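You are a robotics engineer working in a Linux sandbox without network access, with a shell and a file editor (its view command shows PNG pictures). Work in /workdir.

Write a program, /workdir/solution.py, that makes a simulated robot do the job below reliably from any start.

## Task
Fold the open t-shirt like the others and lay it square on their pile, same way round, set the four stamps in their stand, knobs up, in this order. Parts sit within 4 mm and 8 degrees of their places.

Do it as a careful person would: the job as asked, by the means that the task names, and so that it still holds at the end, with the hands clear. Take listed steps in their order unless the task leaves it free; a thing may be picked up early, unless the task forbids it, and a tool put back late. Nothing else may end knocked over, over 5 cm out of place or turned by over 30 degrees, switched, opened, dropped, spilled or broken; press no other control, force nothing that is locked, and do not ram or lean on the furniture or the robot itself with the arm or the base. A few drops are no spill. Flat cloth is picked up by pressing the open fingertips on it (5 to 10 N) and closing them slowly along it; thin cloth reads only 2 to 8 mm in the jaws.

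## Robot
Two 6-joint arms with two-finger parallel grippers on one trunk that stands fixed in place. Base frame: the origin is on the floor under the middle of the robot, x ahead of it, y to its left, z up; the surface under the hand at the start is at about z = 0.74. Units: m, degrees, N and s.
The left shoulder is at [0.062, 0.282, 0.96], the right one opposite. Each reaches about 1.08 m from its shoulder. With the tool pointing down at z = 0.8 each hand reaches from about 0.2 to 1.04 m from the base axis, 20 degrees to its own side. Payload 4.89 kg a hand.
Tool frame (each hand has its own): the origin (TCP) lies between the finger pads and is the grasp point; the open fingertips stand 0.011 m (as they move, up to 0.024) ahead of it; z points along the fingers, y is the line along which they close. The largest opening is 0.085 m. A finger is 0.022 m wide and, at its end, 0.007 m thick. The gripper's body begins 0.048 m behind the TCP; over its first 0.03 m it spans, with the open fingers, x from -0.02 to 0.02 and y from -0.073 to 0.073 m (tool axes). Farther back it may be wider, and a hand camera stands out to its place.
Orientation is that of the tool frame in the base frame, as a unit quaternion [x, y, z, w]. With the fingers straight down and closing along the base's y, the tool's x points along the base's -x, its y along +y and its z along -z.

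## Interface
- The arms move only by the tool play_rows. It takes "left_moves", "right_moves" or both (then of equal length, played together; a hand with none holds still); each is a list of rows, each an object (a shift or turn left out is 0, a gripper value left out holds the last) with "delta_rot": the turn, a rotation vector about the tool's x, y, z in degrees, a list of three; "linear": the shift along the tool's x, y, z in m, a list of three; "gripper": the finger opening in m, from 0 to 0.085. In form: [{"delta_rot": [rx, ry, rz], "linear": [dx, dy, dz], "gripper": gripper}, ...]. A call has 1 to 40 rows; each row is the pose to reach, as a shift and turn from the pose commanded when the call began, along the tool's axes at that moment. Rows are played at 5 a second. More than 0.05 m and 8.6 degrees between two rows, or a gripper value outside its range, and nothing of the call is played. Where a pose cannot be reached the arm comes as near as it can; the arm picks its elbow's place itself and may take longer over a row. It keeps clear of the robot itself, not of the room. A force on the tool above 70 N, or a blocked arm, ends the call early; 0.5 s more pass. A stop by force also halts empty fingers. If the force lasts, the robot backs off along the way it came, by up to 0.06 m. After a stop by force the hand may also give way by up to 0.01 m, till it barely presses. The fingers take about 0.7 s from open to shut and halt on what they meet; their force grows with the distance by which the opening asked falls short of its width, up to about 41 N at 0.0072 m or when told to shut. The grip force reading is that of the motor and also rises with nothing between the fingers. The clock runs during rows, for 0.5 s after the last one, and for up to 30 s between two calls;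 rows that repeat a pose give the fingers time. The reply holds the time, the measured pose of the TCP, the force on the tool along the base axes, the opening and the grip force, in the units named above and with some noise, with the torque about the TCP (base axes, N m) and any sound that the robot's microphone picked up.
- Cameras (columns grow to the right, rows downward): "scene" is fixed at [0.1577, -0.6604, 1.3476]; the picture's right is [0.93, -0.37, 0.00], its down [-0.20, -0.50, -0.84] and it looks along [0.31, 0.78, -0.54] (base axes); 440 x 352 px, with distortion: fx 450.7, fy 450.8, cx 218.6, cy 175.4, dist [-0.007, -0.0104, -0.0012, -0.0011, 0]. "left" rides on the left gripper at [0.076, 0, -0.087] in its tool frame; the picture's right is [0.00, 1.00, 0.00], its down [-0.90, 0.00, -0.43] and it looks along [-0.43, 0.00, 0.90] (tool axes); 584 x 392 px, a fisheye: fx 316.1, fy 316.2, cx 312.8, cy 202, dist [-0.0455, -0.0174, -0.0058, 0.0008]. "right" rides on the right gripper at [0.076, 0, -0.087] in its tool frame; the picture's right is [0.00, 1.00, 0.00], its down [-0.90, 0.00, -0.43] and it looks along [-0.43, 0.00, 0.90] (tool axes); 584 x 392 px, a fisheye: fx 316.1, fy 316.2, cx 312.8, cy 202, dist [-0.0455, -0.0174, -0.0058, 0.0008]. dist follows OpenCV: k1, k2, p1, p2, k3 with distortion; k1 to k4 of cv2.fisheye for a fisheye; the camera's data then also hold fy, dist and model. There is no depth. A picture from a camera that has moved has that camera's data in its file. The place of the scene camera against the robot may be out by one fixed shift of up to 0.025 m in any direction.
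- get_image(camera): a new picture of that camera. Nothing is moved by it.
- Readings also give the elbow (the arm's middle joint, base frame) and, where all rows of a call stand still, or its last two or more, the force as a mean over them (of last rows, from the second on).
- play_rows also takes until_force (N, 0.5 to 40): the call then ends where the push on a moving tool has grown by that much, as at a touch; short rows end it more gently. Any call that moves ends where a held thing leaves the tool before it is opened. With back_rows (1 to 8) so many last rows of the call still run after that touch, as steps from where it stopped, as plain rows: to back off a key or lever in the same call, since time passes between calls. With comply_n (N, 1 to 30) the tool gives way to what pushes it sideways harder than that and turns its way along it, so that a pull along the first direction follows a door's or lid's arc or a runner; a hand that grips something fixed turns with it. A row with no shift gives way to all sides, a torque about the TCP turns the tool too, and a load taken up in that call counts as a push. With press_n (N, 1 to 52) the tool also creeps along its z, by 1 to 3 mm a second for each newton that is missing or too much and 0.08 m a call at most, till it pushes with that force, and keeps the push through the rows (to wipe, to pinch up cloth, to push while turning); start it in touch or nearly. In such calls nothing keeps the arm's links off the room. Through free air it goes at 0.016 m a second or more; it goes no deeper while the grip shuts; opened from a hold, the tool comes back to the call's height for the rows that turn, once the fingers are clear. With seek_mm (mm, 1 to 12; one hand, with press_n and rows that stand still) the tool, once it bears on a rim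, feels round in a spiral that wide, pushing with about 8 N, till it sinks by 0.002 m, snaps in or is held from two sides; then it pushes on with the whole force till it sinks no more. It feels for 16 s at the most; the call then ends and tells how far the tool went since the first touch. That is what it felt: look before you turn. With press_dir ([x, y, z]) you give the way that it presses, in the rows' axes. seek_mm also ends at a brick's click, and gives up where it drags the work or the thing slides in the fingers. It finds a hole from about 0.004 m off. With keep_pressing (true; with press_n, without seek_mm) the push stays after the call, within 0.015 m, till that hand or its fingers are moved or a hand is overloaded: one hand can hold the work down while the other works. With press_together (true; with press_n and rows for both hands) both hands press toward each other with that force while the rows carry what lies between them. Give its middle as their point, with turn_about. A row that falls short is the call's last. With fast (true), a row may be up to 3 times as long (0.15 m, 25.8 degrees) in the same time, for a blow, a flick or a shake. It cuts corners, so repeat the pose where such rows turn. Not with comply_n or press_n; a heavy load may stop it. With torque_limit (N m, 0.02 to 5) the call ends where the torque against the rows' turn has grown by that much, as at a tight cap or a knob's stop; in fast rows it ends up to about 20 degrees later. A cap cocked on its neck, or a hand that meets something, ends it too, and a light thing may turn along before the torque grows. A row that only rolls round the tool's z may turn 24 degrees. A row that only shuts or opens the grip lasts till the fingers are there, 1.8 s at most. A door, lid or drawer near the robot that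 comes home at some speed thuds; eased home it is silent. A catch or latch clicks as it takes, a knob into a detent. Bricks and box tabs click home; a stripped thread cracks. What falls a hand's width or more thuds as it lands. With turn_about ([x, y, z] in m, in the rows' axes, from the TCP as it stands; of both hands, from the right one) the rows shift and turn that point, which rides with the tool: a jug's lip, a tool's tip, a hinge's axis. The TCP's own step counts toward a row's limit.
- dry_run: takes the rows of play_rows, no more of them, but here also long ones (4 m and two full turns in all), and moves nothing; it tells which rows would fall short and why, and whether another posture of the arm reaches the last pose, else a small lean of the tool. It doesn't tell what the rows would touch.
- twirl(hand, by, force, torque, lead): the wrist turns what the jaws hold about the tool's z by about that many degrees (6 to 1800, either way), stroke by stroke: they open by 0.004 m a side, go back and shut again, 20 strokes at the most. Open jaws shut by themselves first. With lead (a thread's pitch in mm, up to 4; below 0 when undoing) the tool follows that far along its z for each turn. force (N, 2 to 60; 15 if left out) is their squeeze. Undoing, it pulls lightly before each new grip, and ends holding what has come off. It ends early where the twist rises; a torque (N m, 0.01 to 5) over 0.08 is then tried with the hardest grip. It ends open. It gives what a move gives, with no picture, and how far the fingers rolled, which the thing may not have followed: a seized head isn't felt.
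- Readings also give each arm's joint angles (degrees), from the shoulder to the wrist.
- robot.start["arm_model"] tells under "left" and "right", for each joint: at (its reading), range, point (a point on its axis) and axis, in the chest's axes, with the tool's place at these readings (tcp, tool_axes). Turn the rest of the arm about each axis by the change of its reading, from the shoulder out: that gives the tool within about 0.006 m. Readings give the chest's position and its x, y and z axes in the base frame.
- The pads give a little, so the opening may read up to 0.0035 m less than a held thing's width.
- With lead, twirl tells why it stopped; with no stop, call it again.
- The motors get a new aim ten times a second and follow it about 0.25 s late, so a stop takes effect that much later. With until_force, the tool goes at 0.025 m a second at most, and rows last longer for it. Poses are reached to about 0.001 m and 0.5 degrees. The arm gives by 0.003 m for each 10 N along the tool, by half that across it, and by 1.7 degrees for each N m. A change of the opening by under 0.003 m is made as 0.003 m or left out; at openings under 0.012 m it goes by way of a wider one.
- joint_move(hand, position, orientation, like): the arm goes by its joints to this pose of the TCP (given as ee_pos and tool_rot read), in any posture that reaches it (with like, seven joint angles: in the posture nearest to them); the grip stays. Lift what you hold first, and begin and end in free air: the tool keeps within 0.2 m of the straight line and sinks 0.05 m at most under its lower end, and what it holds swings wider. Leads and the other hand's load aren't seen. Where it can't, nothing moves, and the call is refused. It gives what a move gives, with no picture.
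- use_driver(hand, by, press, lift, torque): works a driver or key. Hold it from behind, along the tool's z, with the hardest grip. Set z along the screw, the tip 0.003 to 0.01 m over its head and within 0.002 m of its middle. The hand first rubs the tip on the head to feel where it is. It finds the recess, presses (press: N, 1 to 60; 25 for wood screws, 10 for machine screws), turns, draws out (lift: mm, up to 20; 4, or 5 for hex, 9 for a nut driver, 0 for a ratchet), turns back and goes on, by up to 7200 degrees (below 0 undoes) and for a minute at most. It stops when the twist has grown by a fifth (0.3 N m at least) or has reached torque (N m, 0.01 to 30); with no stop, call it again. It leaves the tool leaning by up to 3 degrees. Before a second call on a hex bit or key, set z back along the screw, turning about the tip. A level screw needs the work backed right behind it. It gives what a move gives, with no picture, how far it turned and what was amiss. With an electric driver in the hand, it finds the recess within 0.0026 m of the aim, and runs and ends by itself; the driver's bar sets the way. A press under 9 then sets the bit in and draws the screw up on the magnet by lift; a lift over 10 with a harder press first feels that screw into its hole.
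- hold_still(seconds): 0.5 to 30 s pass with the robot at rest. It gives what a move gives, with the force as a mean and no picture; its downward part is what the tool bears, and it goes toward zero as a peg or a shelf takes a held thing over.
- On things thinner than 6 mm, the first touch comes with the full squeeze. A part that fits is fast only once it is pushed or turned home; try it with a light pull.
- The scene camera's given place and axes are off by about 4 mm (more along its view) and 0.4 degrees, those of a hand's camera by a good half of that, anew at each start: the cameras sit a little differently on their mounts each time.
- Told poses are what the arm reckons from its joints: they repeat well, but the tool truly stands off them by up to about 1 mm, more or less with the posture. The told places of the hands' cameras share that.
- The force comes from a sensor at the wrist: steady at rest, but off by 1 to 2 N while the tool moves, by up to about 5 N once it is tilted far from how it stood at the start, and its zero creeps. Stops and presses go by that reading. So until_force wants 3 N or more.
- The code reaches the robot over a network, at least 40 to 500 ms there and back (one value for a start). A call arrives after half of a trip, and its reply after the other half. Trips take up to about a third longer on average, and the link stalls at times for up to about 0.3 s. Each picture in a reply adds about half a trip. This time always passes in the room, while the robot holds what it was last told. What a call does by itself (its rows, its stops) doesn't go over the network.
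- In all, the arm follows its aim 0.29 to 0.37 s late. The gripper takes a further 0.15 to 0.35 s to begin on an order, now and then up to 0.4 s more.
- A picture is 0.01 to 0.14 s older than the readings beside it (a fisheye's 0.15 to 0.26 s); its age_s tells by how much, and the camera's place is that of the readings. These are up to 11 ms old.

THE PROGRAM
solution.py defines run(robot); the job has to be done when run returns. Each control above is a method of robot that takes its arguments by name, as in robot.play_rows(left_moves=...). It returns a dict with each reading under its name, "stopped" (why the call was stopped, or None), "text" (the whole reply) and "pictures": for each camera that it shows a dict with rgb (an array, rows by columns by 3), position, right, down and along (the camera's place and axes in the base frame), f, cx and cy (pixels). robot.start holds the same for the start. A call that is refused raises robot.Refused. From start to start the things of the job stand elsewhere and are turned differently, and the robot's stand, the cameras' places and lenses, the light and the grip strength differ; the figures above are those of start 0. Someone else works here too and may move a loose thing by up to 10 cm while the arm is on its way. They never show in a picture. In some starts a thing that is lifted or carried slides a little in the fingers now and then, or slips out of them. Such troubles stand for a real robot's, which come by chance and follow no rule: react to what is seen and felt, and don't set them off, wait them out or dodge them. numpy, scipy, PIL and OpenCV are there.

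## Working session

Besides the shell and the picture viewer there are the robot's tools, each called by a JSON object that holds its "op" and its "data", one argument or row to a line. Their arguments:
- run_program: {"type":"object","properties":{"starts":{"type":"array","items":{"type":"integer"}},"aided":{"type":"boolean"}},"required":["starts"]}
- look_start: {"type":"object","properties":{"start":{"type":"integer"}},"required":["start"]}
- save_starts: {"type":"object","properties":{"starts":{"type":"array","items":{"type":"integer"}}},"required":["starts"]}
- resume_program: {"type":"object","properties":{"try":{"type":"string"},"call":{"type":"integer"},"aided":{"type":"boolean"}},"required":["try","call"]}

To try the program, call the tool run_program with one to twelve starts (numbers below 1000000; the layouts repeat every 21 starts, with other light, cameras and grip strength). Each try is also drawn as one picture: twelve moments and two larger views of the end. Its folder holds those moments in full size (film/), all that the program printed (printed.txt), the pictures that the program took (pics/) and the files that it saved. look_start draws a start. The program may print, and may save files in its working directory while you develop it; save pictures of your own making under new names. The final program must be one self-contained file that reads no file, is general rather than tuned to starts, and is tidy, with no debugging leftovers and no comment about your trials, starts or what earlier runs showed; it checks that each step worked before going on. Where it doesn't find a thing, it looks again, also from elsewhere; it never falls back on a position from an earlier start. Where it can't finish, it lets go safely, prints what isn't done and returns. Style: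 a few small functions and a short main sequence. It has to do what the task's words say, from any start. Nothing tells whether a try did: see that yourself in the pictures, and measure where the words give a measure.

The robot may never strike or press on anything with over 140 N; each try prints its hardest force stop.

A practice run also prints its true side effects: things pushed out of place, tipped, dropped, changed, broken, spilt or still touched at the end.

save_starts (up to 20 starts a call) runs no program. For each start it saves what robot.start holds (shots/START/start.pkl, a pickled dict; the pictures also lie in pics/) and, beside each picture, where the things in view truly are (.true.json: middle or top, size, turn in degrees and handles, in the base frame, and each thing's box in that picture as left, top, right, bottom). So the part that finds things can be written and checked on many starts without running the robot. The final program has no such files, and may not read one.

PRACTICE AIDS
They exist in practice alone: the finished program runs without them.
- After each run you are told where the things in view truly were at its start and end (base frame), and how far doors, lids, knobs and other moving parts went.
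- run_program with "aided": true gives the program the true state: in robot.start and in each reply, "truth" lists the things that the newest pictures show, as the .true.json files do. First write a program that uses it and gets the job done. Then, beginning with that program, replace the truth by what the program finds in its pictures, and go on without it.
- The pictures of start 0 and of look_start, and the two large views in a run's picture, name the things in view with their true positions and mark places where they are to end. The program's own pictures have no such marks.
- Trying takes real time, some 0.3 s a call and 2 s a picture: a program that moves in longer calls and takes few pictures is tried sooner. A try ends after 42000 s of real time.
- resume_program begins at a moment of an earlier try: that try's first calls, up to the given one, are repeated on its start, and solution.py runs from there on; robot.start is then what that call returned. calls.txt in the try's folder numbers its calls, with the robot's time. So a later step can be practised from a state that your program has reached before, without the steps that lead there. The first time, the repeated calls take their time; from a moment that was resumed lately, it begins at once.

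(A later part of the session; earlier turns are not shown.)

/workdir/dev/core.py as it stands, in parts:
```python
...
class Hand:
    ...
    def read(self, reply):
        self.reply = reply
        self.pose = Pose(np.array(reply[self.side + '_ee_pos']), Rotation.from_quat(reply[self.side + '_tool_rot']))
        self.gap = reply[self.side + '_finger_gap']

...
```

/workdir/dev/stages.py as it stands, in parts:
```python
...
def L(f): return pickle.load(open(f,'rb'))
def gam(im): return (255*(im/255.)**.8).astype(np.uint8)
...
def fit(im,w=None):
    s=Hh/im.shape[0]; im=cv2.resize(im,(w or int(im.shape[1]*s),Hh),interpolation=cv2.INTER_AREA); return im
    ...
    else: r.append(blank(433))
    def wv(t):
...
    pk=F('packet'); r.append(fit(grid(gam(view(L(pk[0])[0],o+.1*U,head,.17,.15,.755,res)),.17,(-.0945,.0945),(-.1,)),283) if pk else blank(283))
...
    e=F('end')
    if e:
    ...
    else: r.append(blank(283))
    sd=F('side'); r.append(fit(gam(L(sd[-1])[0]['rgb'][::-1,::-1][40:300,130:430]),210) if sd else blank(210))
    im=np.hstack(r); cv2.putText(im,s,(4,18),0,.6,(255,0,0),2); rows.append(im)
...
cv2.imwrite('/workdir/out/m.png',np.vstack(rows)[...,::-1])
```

{"op": "run_program", "data": {
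  "starts": [3,0,9,14,8,17,1,5,11,2,4,18],
  "aided": true
}}

```text
start 3: the program ran to its end; ended at 209 s after 169 calls; force stops 0; side effects: none; picture: runs/016_start3/film.png
truly, at the start (base frame, m): blue t-shirt middle [0.744, 0.25, 0.742], its own corners (two of the hem, then the upper outer ends) [[0.966, 0.428, 0.742], [0.984, 0.096, 0.742], [0.642, -0.008, 0.743], [0.616, 0.496, 0.743]], the middle of its top edge [0.541, 0.239, 0.742], 100% lying open; round stamp middle [0.789, 0.005, 0.763], turned -69.0 degrees; round stamp middle [0.901, -0.16, 0.763], turned -62.0 degrees; round stamp middle [0.863, 0.042, 0.763], turned -89.0 degrees; round stamp middle [0.83, -0.077, 0.763], turned 30.0 degrees; stamp stand middle [0.685, -0.15, 0.749], turned 90.0 degrees; napkin middle [0.37, 0.26, 0.741], its own corners [[0.206, 0.127, 0.741], [0.502, 0.097, 0.742], [0.528, 0.392, 0.741], [0.242, 0.422, 0.741]], 99% lying open; hexagonal resist block middle [0.5, 0.545, 0.758], turned -73.0 degrees; blue indigo pot middle [0.425, 0.545, 0.766], turned -90.0 degrees; kit case middle [0.395, -0.11, 0.757], turned -90.0 degrees; triangular resist block middle [0.356, 0.547, 0.758], turned -73.0 degrees
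truly, at the end (base frame, m): blue t-shirt middle [0.767, 0.682, 0.799], its own corners (two of the hem, then the upper outer ends) [[0.715, 0.677, 0.783], [0.709, 0.691, 0.783], [0.669, 0.709, 0.756], [0.737, 0.576, 0.786]], the middle of its top edge [0.668, 0.66, 0.787], 26% lying open; round stamp middle [0.789, 0.005, 0.763], turned -69.0 degrees; round stamp middle [0.901, -0.16, 0.763], turned -62.0 degrees; round stamp middle [0.863, 0.042, 0.763], turned -89.0 degrees; round stamp middle [0.83, -0.077, 0.763], turned 30.0 degrees; stamp stand middle [0.685, -0.15, 0.749], turned 90.0 degrees; folded blue t-shirt middle [0.791, 0.684, 0.771], turned 107.0 degrees; folded blue t-shirt middle [0.793, 0.676, 0.75], turned 104.0 degrees; kit case middle [0.395, -0.11, 0.757], turned -90.0 degrees; hexagonal resist block middle [0.5, 0.545, 0.758], turned -73.0 degrees; square resist block middle [0.462, 0.625, 0.758], turned -73.0 degrees; blue indigo pot middle [0.425, 0.545, 0.766], turned -90.0 degrees

start 0: the program ran to its end; ended at 201 s after 152 calls; force stops 0; side effects: none; picture: runs/016_start0/film.png
truly, at the start (base frame, m): blue t-shirt middle [0.506, -0.25, 0.742], its own corners (two of the hem, then the upper outer ends) [[0.283, -0.428, 0.742], [0.266, -0.096, 0.742], [0.608, 0.008, 0.743], [0.634, -0.496, 0.743]], the middle of its top edge [0.709, -0.239, 0.742], 100% lying open; round stamp middle [0.33, 0.109, 0.763], turned 72.0 degrees; round stamp middle [0.319, 0.242, 0.763], turned 2.0 degrees; round stamp middle [0.407, -0.052, 0.763], turned -17.0 degrees; round stamp middle [0.457, 0.216, 0.763], turned 17.0 degrees; stamp stand middle [0.565, 0.15, 0.749], turned -90.0 degrees; kit case middle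 [0.855, 0.11, 0.757], turned 90.0 degrees; napkin middle [0.88, -0.26, 0.741], its own corners [[1.044, -0.128, 0.741], [0.748, -0.097, 0.742], [0.722, -0.392, 0.741], [1.008, -0.422, 0.741]], 99% lying open; hexagonal resist block middle [0.75, -0.545, 0.758], turned 107.0 degrees
truly, at the end (base frame, m): blue t-shirt middle [0.475, -0.639, 0.8], its own corners (two of the hem, then the upper outer ends) [[0.482, -0.617, 0.794], [0.52, -0.664, 0.783], [0.58, -0.712, 0.757], [0.595, -0.586, 0.762]], the middle of its top edge [0.561, -0.641, 0.792], 27% lying open; round stamp middle [0.33, 0.109, 0.763], turned 72.0 degrees; round stamp middle [0.319, 0.242, 0.763], turned 2.0 degrees; round stamp middle [0.407, -0.052, 0.763], turned -17.0 degrees; round stamp middle [0.457, 0.216, 0.763], turned 17.0 degrees; folded blue t-shirt middle [0.465, -0.621, 0.771], turned -98.0 degrees; folded blue t-shirt middle [0.464, -0.624, 0.75], turned -100.0 degrees; stamp stand middle [0.565, 0.15, 0.749], turned -90.0 degrees; kit case middle [0.855, 0.11, 0.757], turned 90.0 degrees; hexagonal resist block middle [0.75, -0.545, 0.758], turned 107.0 degrees; blue indigo pot middle [0.825, -0.545, 0.766], turned 90.0 degrees; square resist block middle [0.788, -0.625, 0.758], turned 107.0 degrees; napkin middle [0.88, -0.26, 0.741], its own corners [[1.044, -0.128, 0.741], [0.748, -0.097, 0.742], [0.722, -0.392, 0.741], [1.008, -0.422, 0.741]], 99% lying open; red madder pot middle [0.863, -0.625, 0.766], turned 90.0 degrees; triangular resist block middle [0.893, -0.547, 0.758], turned 107.0 degrees

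start 9: the program ran to its end; ended at 207 s after 164 calls; force stops 0; side effects: none; picture: runs/016_start9/film.png
truly, at the start (base frame, m): blue t-shirt middle [0.744, 0.25, 0.742], its own corners (two of the hem, then the upper outer ends) [[0.966, 0.428, 0.742], [0.984, 0.096, 0.742], [0.642, -0.008, 0.743], [0.616, 0.496, 0.743]], the middle of its top edge [0.541, 0.239, 0.742], 100% lying open; round stamp middle [0.874, 0.031, 0.763], turned -140.0 degrees; round stamp middle [0.849, -0.147, 0.763], turned 6.0 degrees; round stamp middle [0.84, -0.058, 0.763], turned 106.0 degrees; round stamp middle [0.955, -0.162, 0.763], turned -105.0 degrees; kit case middle [0.395, -0.11, 0.757], turned -90.0 degrees; stamp stand middle [0.685, -0.15, 0.749], turned 90.0 degrees; hexagonal resist block middle [0.5, 0.545, 0.758], turned -73.0 degrees; blue indigo pot middle [0.425, 0.545, 0.766], turned -90.0 degrees; folded blue t-shirt middle [0.776, 0.655, 0.771], turned 98.0 degrees
truly, at the end (base frame, m): blue t-shirt middle [0.766, 0.656, 0.8], its own corners (two of the hem, then the upper outer ends) [[0.705, 0.622, 0.787], [0.726, 0.681, 0.783], [0.642, 0.705, 0.761], [0.695, 0.543, 0.748]], the middle of its top edge [0.691, 0.63, 0.783], 26% lying open; round stamp middle [0.874, 0.031, 0.763], turned -140.0 degrees; round stamp middle [0.849, -0.147, 0.763], turned 6.0 degrees; round stamp middle [0.84, -0.058, 0.763], turned 106.0 degrees; round stamp middle [0.955, -0.162, 0.763], turned -105.0 degrees; stamp stand middle [0.685, -0.15, 0.749], turned 90.0 degrees; folded blue t-shirt middle [0.776, 0.655, 0.771], turned 98.0 degrees; folded blue t-shirt middle [0.776, 0.647, 0.75], turned 95.0 degrees; hexagonal resist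 block middle [0.5, 0.545, 0.758], turned -73.0 degrees; kit case middle [0.395, -0.11, 0.757], turned -90.0 degrees; square resist block middle [0.462, 0.625, 0.758], turned -73.0 degrees; blue indigo pot middle [0.425, 0.545, 0.766], turned -90.0 degrees

start 14: the program ran to its end; ended at 241 s after 175 calls; force stops 0; side effects: none; picture: runs/016_start14/film.png
truly, at the start (base frame, m): blue t-shirt middle [0.744, 0.25, 0.742], its own corners (two of the hem, then the upper outer ends) [[0.966, 0.428, 0.742], [0.984, 0.096, 0.742], [0.642, -0.008, 0.743], [0.616, 0.496, 0.743]], the middle of its top edge [0.541, 0.239, 0.742], 100% lying open; round stamp middle [0.831, 0.015, 0.763], turned 92.0 degrees; round stamp middle [0.949, -0.202, 0.763], turned -81.0 degrees; round stamp middle [0.773, -0.263, 0.763], turned 153.0 degrees; round stamp middle [0.817, -0.178, 0.763], turned -119.0 degrees; kit case middle [0.395, -0.11, 0.757], turned -90.0 degrees; napkin middle [0.37, 0.26, 0.741], its own corners [[0.206, 0.127, 0.741], [0.502, 0.097, 0.742], [0.528, 0.392, 0.741], [0.242, 0.422, 0.741]], 99% lying open; stamp stand middle [0.685, -0.15, 0.749], turned 90.0 degrees
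truly, at the end (base frame, m): blue t-shirt middle [0.755, 0.673, 0.8], its own corners (two of the hem, then the upper outer ends) [[0.701, 0.633, 0.784], [0.684, 0.651, 0.785], [0.622, 0.714, 0.756], [0.735, 0.58, 0.782]], the middle of its top edge [0.675, 0.641, 0.809], 26% lying open; round stamp middle [0.831, 0.015, 0.763], turned 92.0 degrees; round stamp middle [0.949, -0.202, 0.763], turned -81.0 degrees; round stamp middle [0.773, -0.263, 0.763], turned 153.0 degrees; round stamp middle [0.817, -0.178, 0.763], turned -119.0 degrees; stamp stand middle [0.685, -0.15, 0.749], turned 90.0 degrees; folded blue t-shirt middle [0.759, 0.678, 0.771], turned 112.0 degrees; folded blue t-shirt middle [0.761, 0.675, 0.75], turned 110.0 degrees; kit case middle [0.395, -0.11, 0.757], turned -90.0 degrees; hexagonal resist block middle [0.5, 0.545, 0.758], turned -73.0 degrees; square resist block middle [0.462, 0.625, 0.758], turned -73.0 degrees; blue indigo pot middle [0.425, 0.545, 0.766], turned -90.0 degrees

start 8: the program ran to its end; ended at 239 s after 164 calls; force stops 0; side effects: none; picture: runs/016_start8/film.png
truly, at the start (base frame, m): blue t-shirt middle [0.506, -0.25, 0.742], its own corners (two of the hem, then the upper outer ends) [[0.283, -0.428, 0.742], [0.266, -0.096, 0.742], [0.608, 0.008, 0.743], [0.634, -0.496, 0.743]], the middle of its top edge [0.709, -0.239, 0.742], 100% lying open; round stamp middle [0.372, 0.023, 0.763], turned 159.0 degrees; round stamp middle [0.34, 0.112, 0.763], turned -35.0 degrees; round stamp middle [0.453, 0.128, 0.763], turned 5.0 degrees; round stamp middle [0.429, 0.231, 0.763], turned -81.0 degrees; stamp stand middle [0.565, 0.15, 0.749], turned -90.0 degrees; napkin middle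 [0.88, -0.26, 0.741], its own corners [[1.044, -0.128, 0.741], [0.748, -0.097, 0.742], [0.722, -0.392, 0.741], [1.008, -0.422, 0.741]], 99% lying open; kit case middle [0.855, 0.11, 0.757], turned 90.0 degrees; hexagonal resist block middle [0.75, -0.545, 0.758], turned 107.0 degrees
truly, at the end (base frame, m): blue t-shirt middle [0.468, -0.6, 0.801], its own corners (two of the hem, then the upper outer ends) [[0.484, -0.574, 0.785], [0.453, -0.594, 0.811], [0.521, -0.675, 0.783], [0.521, -0.515, 0.76]], the middle of its top edge [0.599, -0.605, 0.766], 28% lying open; round stamp middle [0.372, 0.023, 0.763], turned 159.0 degrees; round stamp middle [0.34, 0.112, 0.763], turned -35.0 degrees; round stamp middle [0.453, 0.128, 0.763], turned 5.0 degrees; round stamp middle [0.429, 0.231, 0.763], turned -81.0 degrees; folded blue t-shirt middle [0.437, -0.609, 0.771], turned -80.0 degrees; folded blue t-shirt middle [0.437, -0.6, 0.75], turned -83.0 degrees; stamp stand middle [0.565, 0.15, 0.749], turned -90.0 degrees; kit case middle [0.855, 0.11, 0.757], turned 90.0 degrees; hexagonal resist block middle [0.75, -0.545, 0.758], turned 107.0 degrees

start 17: the program ran to its end; ended at 237 s after 165 calls; force stops 0; side effects: none; picture: runs/016_start17/film.png
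truly, at the start (base frame, m): blue t-shirt middle [0.744, 0.25, 0.742], its own corners (two of the hem, then the upper outer ends) [[0.966, 0.428, 0.742], [0.984, 0.096, 0.742], [0.642, -0.008, 0.743], [0.616, 0.496, 0.743]], the middle of its top edge [0.541, 0.239, 0.742], 100% lying open; round stamp middle [0.871, -0.106, 0.763], turned 81.0 degrees; round stamp middle [0.946, -0.071, 0.763], turned -66.0 degrees; round stamp middle [0.923, -0.187, 0.763], turned -144.0 degrees; round stamp middle [0.842, -0.003, 0.763], turned 104.0 degrees; kit case middle [0.395, -0.11, 0.757], turned -90.0 degrees; stamp stand middle [0.685, -0.15, 0.749], turned 90.0 degrees; hexagonal resist block middle [0.5, 0.545, 0.758], turned -73.0 degrees; blue indigo pot middle [0.425, 0.545, 0.766], turned -90.0 degrees; napkin middle [0.37, 0.26, 0.741], its own corners [[0.206, 0.127, 0.741], [0.502, 0.097, 0.742], [0.528, 0.392, 0.741], [0.242, 0.422, 0.741]], 99% lying open; folded blue t-shirt middle [0.776, 0.65, 0.771], turned 77.0 degrees; folded blue t-shirt middle [0.778, 0.648, 0.75], turned 74.0 degrees; square resist block middle [0.462, 0.625, 0.758], turned -73.0 degrees; triangular resist block middle [0.356, 0.547, 0.758], turned -73.0 degrees
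truly, at the end (base frame, m): blue t-shirt middle [0.81, 0.657, 0.801], its own corners (two of the hem, then the upper outer ends) [[0.666, 0.636, 0.794], [0.727, 0.68, 0.783], [0.85, 0.691, 0.802], [0.836, 0.702, 0.793]], the middle of its top edge [0.706, 0.691, 0.797], 23% lying open; round stamp middle [0.871, -0.106, 0.763], turned 81.0 degrees; round stamp middle [0.946, -0.071, 0.763], turned -66.0 degrees; round stamp middle [0.923, -0.187, 0.763], turned -144.0 degrees; round stamp middle [0.842, -0.003, 0.763], turned 104.0 degrees; stamp stand middle [0.685, -0.15, 0.749], turned 90.0 degrees; folded blue t-shirt middle [0.776, 0.65, 0.771], turned 77.0 degrees; folded blue t-shirt middle [0.778, 0.648, 0.75], turned 74.0 degrees; hexagonal resist block middle [0.5, 0.545, 0.758], turned -73.0 degrees; blue indigo pot middle [0.425, 0.545, 0.766], turned -90.0 degrees; square resist block middle [0.462, 0.625, 0.758], turned -73.0 degrees; kit case middle [0.395, -0.11, 0.757], turned -90.0 degrees; red madder pot middle [0.387, 0.625, 0.766], turned -90.0 degrees; triangular resist block middle [0.356, 0.547, 0.758], turned -73.0 degrees; napkin middle [0.37, 0.26, 0.741], its own corners [[0.206, 0.127, 0.741], [0.502, 0.097, 0.742], [0.528, 0.392, 0.741], [0.242, 0.422, 0.741]], 99% lying open

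start 1: the program ran to its end; ended at 208 s after 168 calls; force stops 0; side effects: none; picture: runs/016_start1/film.png
truly, at the start (base frame, m): blue t-shirt middle [0.744, 0.2, 0.742], its own corners (two of the hem, then the upper outer ends) [[0.966, 0.378, 0.742], [0.984, 0.046, 0.742], [0.642, -0.058, 0.743], [0.616, 0.446, 0.743]], the middle of its top edge [0.541, 0.189, 0.742], 100% lying open; round stamp middle [0.914, -0.312, 0.763], turned 148.0 degrees; round stamp middle [0.873, -0.218, 0.763], turned 143.0 degrees; round stamp middle [0.855, -0.135, 0.763], turned 81.0 degrees; round stamp middle [0.78, -0.216, 0.763], turned -12.0 degrees; napkin middle [0.37, 0.21, 0.741], its own corners [[0.206, 0.077, 0.741], [0.502, 0.047, 0.742], [0.528, 0.342, 0.741], [0.242, 0.372, 0.741]], 99% lying open; stamp stand middle [0.685, -0.2, 0.749], turned 90.0 degrees; kit case middle [0.395, -0.16, 0.757], turned -90.0 degrees
truly, at the end (base frame, m): blue t-shirt middle [0.725, 0.647, 0.797], its own corners (two of the hem, then the upper outer ends) [[0.673, 0.64, 0.783], [0.695, 0.648, 0.783], [0.596, 0.692, 0.745], [0.658, 0.57, 0.783]], the middle of its top edge [0.63, 0.619, 0.779], 27% lying open; round stamp middle [0.914, -0.312, 0.763], turned 148.0 degrees; round stamp middle [0.873, -0.218, 0.763], turned 143.0 degrees; round stamp middle [0.855, -0.135, 0.763], turned 81.0 degrees; round stamp middle [0.78, -0.216, 0.763], turned -12.0 degrees; stamp stand middle [0.685, -0.2, 0.749], turned 90.0 degrees; folded blue t-shirt middle [0.746, 0.638, 0.771], turned 108.0 degrees; folded blue t-shirt middle [0.748, 0.631, 0.75], turned 105.0 degrees; hexagonal resist block middle [0.5, 0.495, 0.758], turned -73.0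 degrees; kit case middle [0.395, -0.16, 0.757], turned -90.0 degrees; square resist block middle [0.462, 0.575, 0.758], turned -73.0 degrees; blue indigo pot middle [0.425, 0.495, 0.766], turned -90.0 degrees

start 5: the program ran to its end; ended at 264 s after 183 calls; force stops 0; side effects: none; picture: runs/016_start5/film.png
truly, at the start (base frame, m): blue t-shirt middle [0.744, 0.2, 0.742], its own corners (two of the hem, then the upper outer ends) [[0.966, 0.378, 0.742], [0.984, 0.046, 0.742], [0.642, -0.058, 0.743], [0.616, 0.446, 0.743]], the middle of its top edge [0.541, 0.189, 0.742], 100% lying open; round stamp middle [0.837, -0.062, 0.763], turned 48.0 degrees; round stamp middle [0.89, -0.214, 0.763], turned 178.0 degrees; round stamp middle [0.901, -0.299, 0.763], turned -14.0 degrees; round stamp middle [0.958, -0.092, 0.763], turned -167.0 degrees; stamp stand middle [0.685, -0.2, 0.749], turned 90.0 degrees; kit case middle [0.395, -0.16, 0.757], turned -90.0 degrees; napkin middle [0.37, 0.21, 0.741], its own corners [[0.206, 0.077, 0.741], [0.502, 0.047, 0.742], [0.528, 0.342, 0.741], [0.242, 0.372, 0.741]], 99% lying open; hexagonal resist block middle [0.5, 0.495, 0.758], turned -73.0 degrees; blue indigo pot middle [0.425, 0.495, 0.766], turned -90.0 degrees
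truly, at the end (base frame, m): blue t-shirt middle [0.775, 0.586, 0.8], its own corners (two of the hem, then the upper outer ends) [[0.709, 0.601, 0.783], [0.775, 0.642, 0.787], [0.732, 0.597, 0.795], [0.695, 0.543, 0.783]], the middle of its top edge [0.652, 0.593, 0.779], 26% lying open; round stamp middle [0.837, -0.062, 0.763], turned 48.0 degrees; round stamp middle [0.89, -0.214, 0.763], turned 178.0 degrees; round stamp middle [0.901, -0.299, 0.763], turned -14.0 degrees; round stamp middle [0.958, -0.092, 0.763], turned -167.0 degrees; stamp stand middle [0.685, -0.2, 0.749], turned 90.0 degrees; folded blue t-shirt middle [0.773, 0.59, 0.771], turned 75.0 degrees; folded blue t-shirt middle [0.775, 0.587, 0.75], turned 72.0 degrees; hexagonal resist block middle [0.5, 0.495, 0.758], turned -73.0 degrees; blue indigo pot middle [0.425, 0.495, 0.766], turned -90.0 degrees; square resist block middle [0.462, 0.575, 0.758], turned -73.0 degrees; kit case middle [0.395, -0.16, 0.757], turned -90.0 degrees; red madder pot middle [0.387, 0.575, 0.766], turned -90.0 degrees; triangular resist block middle [0.356, 0.497, 0.758], turned -73.0 degrees; napkin middle [0.37, 0.21, 0.741], its own corners [[0.206, 0.077, 0.741], [0.502, 0.047, 0.742], [0.528, 0.342, 0.741], [0.242, 0.372, 0.741]], 99% lying open

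start 11: the program ran to its end; ended at 127 s after 80 calls; force stops 0; side effects: pt tee is still touched; picture: runs/016_start11/film.png
truly, at the start (base frame, m): blue t-shirt middle [0.506, -0.25, 0.742], its own corners (two of the hem, then the upper outer ends) [[0.283, -0.428, 0.742], [0.266, -0.096, 0.742], [0.608, 0.008, 0.743], [0.634, -0.496, 0.743]], the middle of its top edge [0.709, -0.239, 0.742], 100% lying open; round stamp middle [0.33, 0.267, 0.763], turned 78.0 degrees; round stamp middle [0.392, 0.081, 0.763], turned 101.0 degrees; round stamp middle [0.371, 0.16, 0.763], turned -15.0 degrees; round stamp middle [0.44, 0.239, 0.763], turned -103.0 degrees; stamp stand middle [0.565, 0.15, 0.749], turned -90.0 degrees; kit case middle [0.855, 0.11, 0.757], turned 90.0 degrees
truly, at the end (base frame, m): blue t-shirt middle [0.517, -0.272, 0.75], its own corners (two of the hem, then the upper outer ends) [[0.372, -0.449, 0.746], [0.299, -0.292, 0.763], [0.627, -0.211, 0.754], [0.664, -0.282, 0.753]], the middle of its top edge [0.697, -0.236, 0.742], 50% lying open; round stamp middle [0.33, 0.267, 0.763], turned 78.0 degrees; round stamp middle [0.392, 0.081, 0.763], turned 101.0 degrees; round stamp middle [0.371, 0.16, 0.763], turned -15.0 degrees; round stamp middle [0.44, 0.239, 0.763], turned -103.0 degrees; folded blue t-shirt middle [0.522, -0.631, 0.75], turned -111.0 degrees; folded blue t-shirt middle [0.524, -0.636, 0.771], turned -109.0 degrees; hexagonal resist block middle [0.75, -0.545, 0.758], turned 107.0 degrees
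EXC

start 2: the program ran to its end; ended at 208 s after 173 calls; force stops 0; side effects: none; picture: runs/016_start2/film.png
truly, at the start (base frame, m): blue t-shirt middle [0.744, 0.15, 0.742], its own corners (two of the hem, then the upper outer ends) [[0.966, 0.328, 0.742], [0.984, -0.004, 0.742], [0.642, -0.108, 0.743], [0.616, 0.396, 0.743]], the middle of its top edge [0.541, 0.139, 0.742], 100% lying open; round stamp middle [0.922, -0.083, 0.763], turned -154.0 degrees; round stamp middle [0.78, -0.139, 0.763], turned 20.0 degrees; round stamp middle [0.857, -0.17, 0.763], turned -144.0 degrees; round stamp middle [0.873, -0.365, 0.763], turned 126.0 degrees; napkin middle [0.37, 0.16, 0.741], its own corners [[0.206, 0.027, 0.741], [0.502, -0.003, 0.742], [0.528, 0.292, 0.741], [0.242, 0.322, 0.741]], 99% lying open; kit case middle [0.395, -0.21, 0.757], turned -90.0 degrees; stamp stand middle [0.685, -0.25, 0.749], turned 90.0 degrees; hexagonal resist block middle [0.5, 0.445, 0.758], turned -73.0 degrees; blue indigo pot middle [0.425, 0.445, 0.766], turned -90.0 degrees
truly, at the end (base frame, m): blue t-shirt middle [0.737, 0.537, 0.799], its own corners (two of the hem, then the upper outer ends) [[0.651, 0.517, 0.788], [0.672, 0.596, 0.793], [0.702, 0.553, 0.793], [0.593, 0.524, 0.767]], the middle of its top edge [0.642, 0.576, 0.783], 27% lying open; round stamp middle [0.922, -0.083, 0.763], turned -154.0 degrees; round stamp middle [0.78, -0.139, 0.763], turned 20.0 degrees; round stamp middle [0.857, -0.17, 0.763], turned -144.0 degrees; round stamp middle [0.873, -0.365, 0.763], turned 126.0 degrees; stamp stand middle [0.685, -0.25, 0.749], turned 90.0 degrees; folded blue t-shirt middle [0.739, 0.531, 0.771], turned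 77.0 degrees; folded blue t-shirt middle [0.741, 0.53, 0.75], turned 75.0 degrees; hexagonal resist block middle [0.5, 0.445, 0.758], turned -73.0 degrees; blue indigo pot middle [0.425, 0.445, 0.766], turned -90.0 degrees; square resist block middle [0.462, 0.525, 0.758], turned -73.0 degrees; kit case middle [0.395, -0.21, 0.757], turned -90.0 degrees; napkin middle [0.37, 0.16, 0.741], its own corners [[0.206, 0.027, 0.741], [0.502, -0.003, 0.742], [0.528, 0.292, 0.741], [0.242, 0.322, 0.741]], 99% lying open; triangular resist block middle [0.356, 0.447, 0.758], turned -73.0 degrees; red madder pot middle [0.387, 0.525, 0.766], turned -90.0 degrees

start 4: the program ran to its end; ended at 226 s after 182 calls; force stops 0; side effects: none; picture: runs/016_start4/film.png
truly, at the start (base frame, m): blue t-shirt middle [0.744, 0.1, 0.742], its own corners (two of the hem, then the upper outer ends) [[0.966, 0.278, 0.742], [0.984, -0.054, 0.742], [0.642, -0.158, 0.743], [0.616, 0.346, 0.743]], the middle of its top edge [0.541, 0.089, 0.742], 100% lying open; round stamp middle [0.825, -0.194, 0.763], turned -135.0 degrees; round stamp middle [0.903, -0.417, 0.763], turned 20.0 degrees; round stamp middle [0.921, -0.295, 0.763], turned 89.0 degrees; round stamp middle [0.758, -0.325, 0.763], turned 95.0 degrees; stamp stand middle [0.685, -0.3, 0.749], turned 90.0 degrees; kit case middle [0.395, -0.26, 0.757], turned -90.0 degrees; napkin middle [0.37, 0.11, 0.741], its own corners [[0.206, -0.023, 0.741], [0.502, -0.053, 0.742], [0.528, 0.242, 0.741], [0.242, 0.272, 0.741]], 99% lying open
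truly, at the end (base frame, m): blue t-shirt middle [0.792, 0.511, 0.801], its own corners (two of the hem, then the upper outer ends) [[0.7, 0.516, 0.786], [0.706, 0.551, 0.798], [0.737, 0.509, 0.811], [0.763, 0.438, 0.786]], the middle of its top edge [0.692, 0.461, 0.783], 25% lying open; round stamp middle [0.825, -0.194, 0.763], turned -135.0 degrees; round stamp middle [0.903, -0.417, 0.763], turned 20.0 degrees; round stamp middle [0.921, -0.295, 0.763], turned 89.0 degrees; round stamp middle [0.758, -0.325, 0.763], turned 95.0 degrees; stamp stand middle [0.685, -0.3, 0.749], turned 90.0 degrees; folded blue t-shirt middle [0.771, 0.498, 0.771], turned 106.0 degrees; folded blue t-shirt middle [0.772, 0.49, 0.75], turned 104.0 degrees; kit case middle [0.395, -0.26, 0.757], turned -90.0 degrees; hexagonal resist block middle [0.5, 0.395, 0.758], turned -73.0 degrees; square resist block middle [0.462, 0.475, 0.758], turned -73.0 degrees; blue indigo pot middle [0.425, 0.395, 0.766], turned -90.0 degrees

start 18: the program ran to its end; ended at 219 s after 202 calls; force stops 0; side effects: none; picture: runs/016_start18/film.png
truly, at the start (base frame, m): blue t-shirt middle [0.806, -0.25, 0.742], its own corners (two of the hem, then the upper outer ends) [[0.583, -0.428, 0.742], [0.566, -0.096, 0.742], [0.908, 0.008, 0.743], [0.934, -0.496, 0.743]], the middle of its top edge [1.009, -0.239, 0.742], 100% lying open; round stamp middle [0.771, 0.147, 0.763], turned -76.0 degrees; round stamp middle [0.657, 0.232, 0.763], turned -23.0 degrees; round stamp middle [0.722, 0.048, 0.763], turned -4.0 degrees; round stamp middle [0.6, 0.093, 0.763], turned -89.0 degrees
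truly, at the end (base frame, m): blue t-shirt middle [0.84, -0.64, 0.798], its own corners (two of the hem, then the upper outer ends) [[0.931, -0.635, 0.783], [0.881, -0.675, 0.786], [0.898, -0.64, 0.797], [0.909, -0.533, 0.777]], the middle of its top edge [0.936, -0.579, 0.777], 26% lying open; round stamp middle [0.771, 0.147, 0.763], turned -76.0 degrees; round stamp middle [0.657, 0.232, 0.763], turned -23.0 degrees; round stamp middle [0.722, 0.048, 0.763], turned -4.0 degrees; round stamp middle [0.6, 0.093, 0.763], turned -89.0 degrees; stamp stand middle [0.865, 0.15, 0.749], turned -90.0 degrees; folded blue t-shirt middle [0.834, -0.637, 0.771], turned -66.0 degrees; folded blue t-shirt middle [0.831, -0.636, 0.75], turned -68.0 degrees; hexagonal resist block middle [1.05, -0.545, 0.758], turned 107.0 degrees; kit case middle [1.155, 0.11, 0.757], turned 90.0 degrees; square resist block middle [1.088, -0.625, 0.758], turned 107.0 degrees; blue indigo pot middle [1.125, -0.545, 0.766], turned 90.0 degrees
```

```bash
cd /workdir; python3 - <<'E'
s=open('dev/stages.py').read()
s=s.replace("""    pk=F('packet');""","""    def wv(t):
        f=F('w'+t); return fit(gam(L(f[0])[0]['rgb'][::-1,::-1][110:370,140:420]),270) if f else blank(270)
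    if F('wapex'): r.append(wv('apex'))
    pk=F('packet');""").replace("""    h=F('hang'); r.append(fit(gam(L(h[-1])[0]['rgb']),372) if h else blank(372))
""","""    if F('wapex'): r+=[wv('roll'),wv('up')]
    else: h=F('hang'); r.append(fit(gam(L(h[-1])[0]['rgb']),372) if h else blank(372))
""").replace("cv2.imwrite(","Wd=max(r.shape[1] for r in rows); rows=[cv2.copyMakeBorder(r,0,0,0,Wd-r.shape[1],0) for r in rows]\ncv2.imwrite(").replace("[40:300,100:490]),375) if sd else blank(375)","[40:300,130:430]),210) if sd else blank(210)")
open('dev/stages.py','w').write(s)
E
python3 dev/stages.py 016 3 0 9 14 8 17; cp out/m.png out/m1.png; python3 dev/stages.py 016 1 5 11 2 4 18; grep "^up\|Trouble\|NOT\|Error" runs/016_start*/log.txt | sed 's/runs.016_//; s/p \[.*F/F/' | cut -c1-120
```

```text
start0/log.txt:up t 180.0 F [-0.2, -0.8, -0.9] gap 0.0032 gf 34.0 None
start1/log.txt:up t 184.4 F [0.2, 0.4, -0.7] gap 0.0041 gf 36.2 None
start11/log.txt:    raise Trouble(f'{xy.round(2)} is out of reach')
start11/log.txt:<run_path>.Trouble: [ 0.3  -0.26] is out of reach
start14/log.txt:up t 213.8 F [0.5, 0.0, -1.0] gap 0.0035 gf 31.3 None
start17/log.txt:up t 210.1 F [0.2, -0.6, -1.2] gap 0.0069 gf 4.1 None
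start18/log.txt:up t 197.1 F [-0.2, -0.3, -0.8] gap 0.0049 gf 31.6 None
start2/log.txt:up t 185.5 F [-0.4, -0.8, -1.5] gap 0.0036 gf 37.3 None
start3/log.txt:up t 183.0 F [0.4, -0.4, -0.5] gap 0.004 gf 3.8 None
start4/log.txt:up t 200.2 F [-0.1, 0.0, -0.8] gap 0.006 gf 24.5 None
start5/log.txt:up t 237.6 F [0.4, 0.6, -1.1] gap 0.0076 gf 12.2 None
start8/log.txt:up t 216.7 F [-0.1, 0.2, -0.5] gap 0.0036 gf 26.8 None
start9/log.txt:up t 182.9 F [-0.2, -0.3, -1.0] gap 0.0036 gf 29.4 None
```

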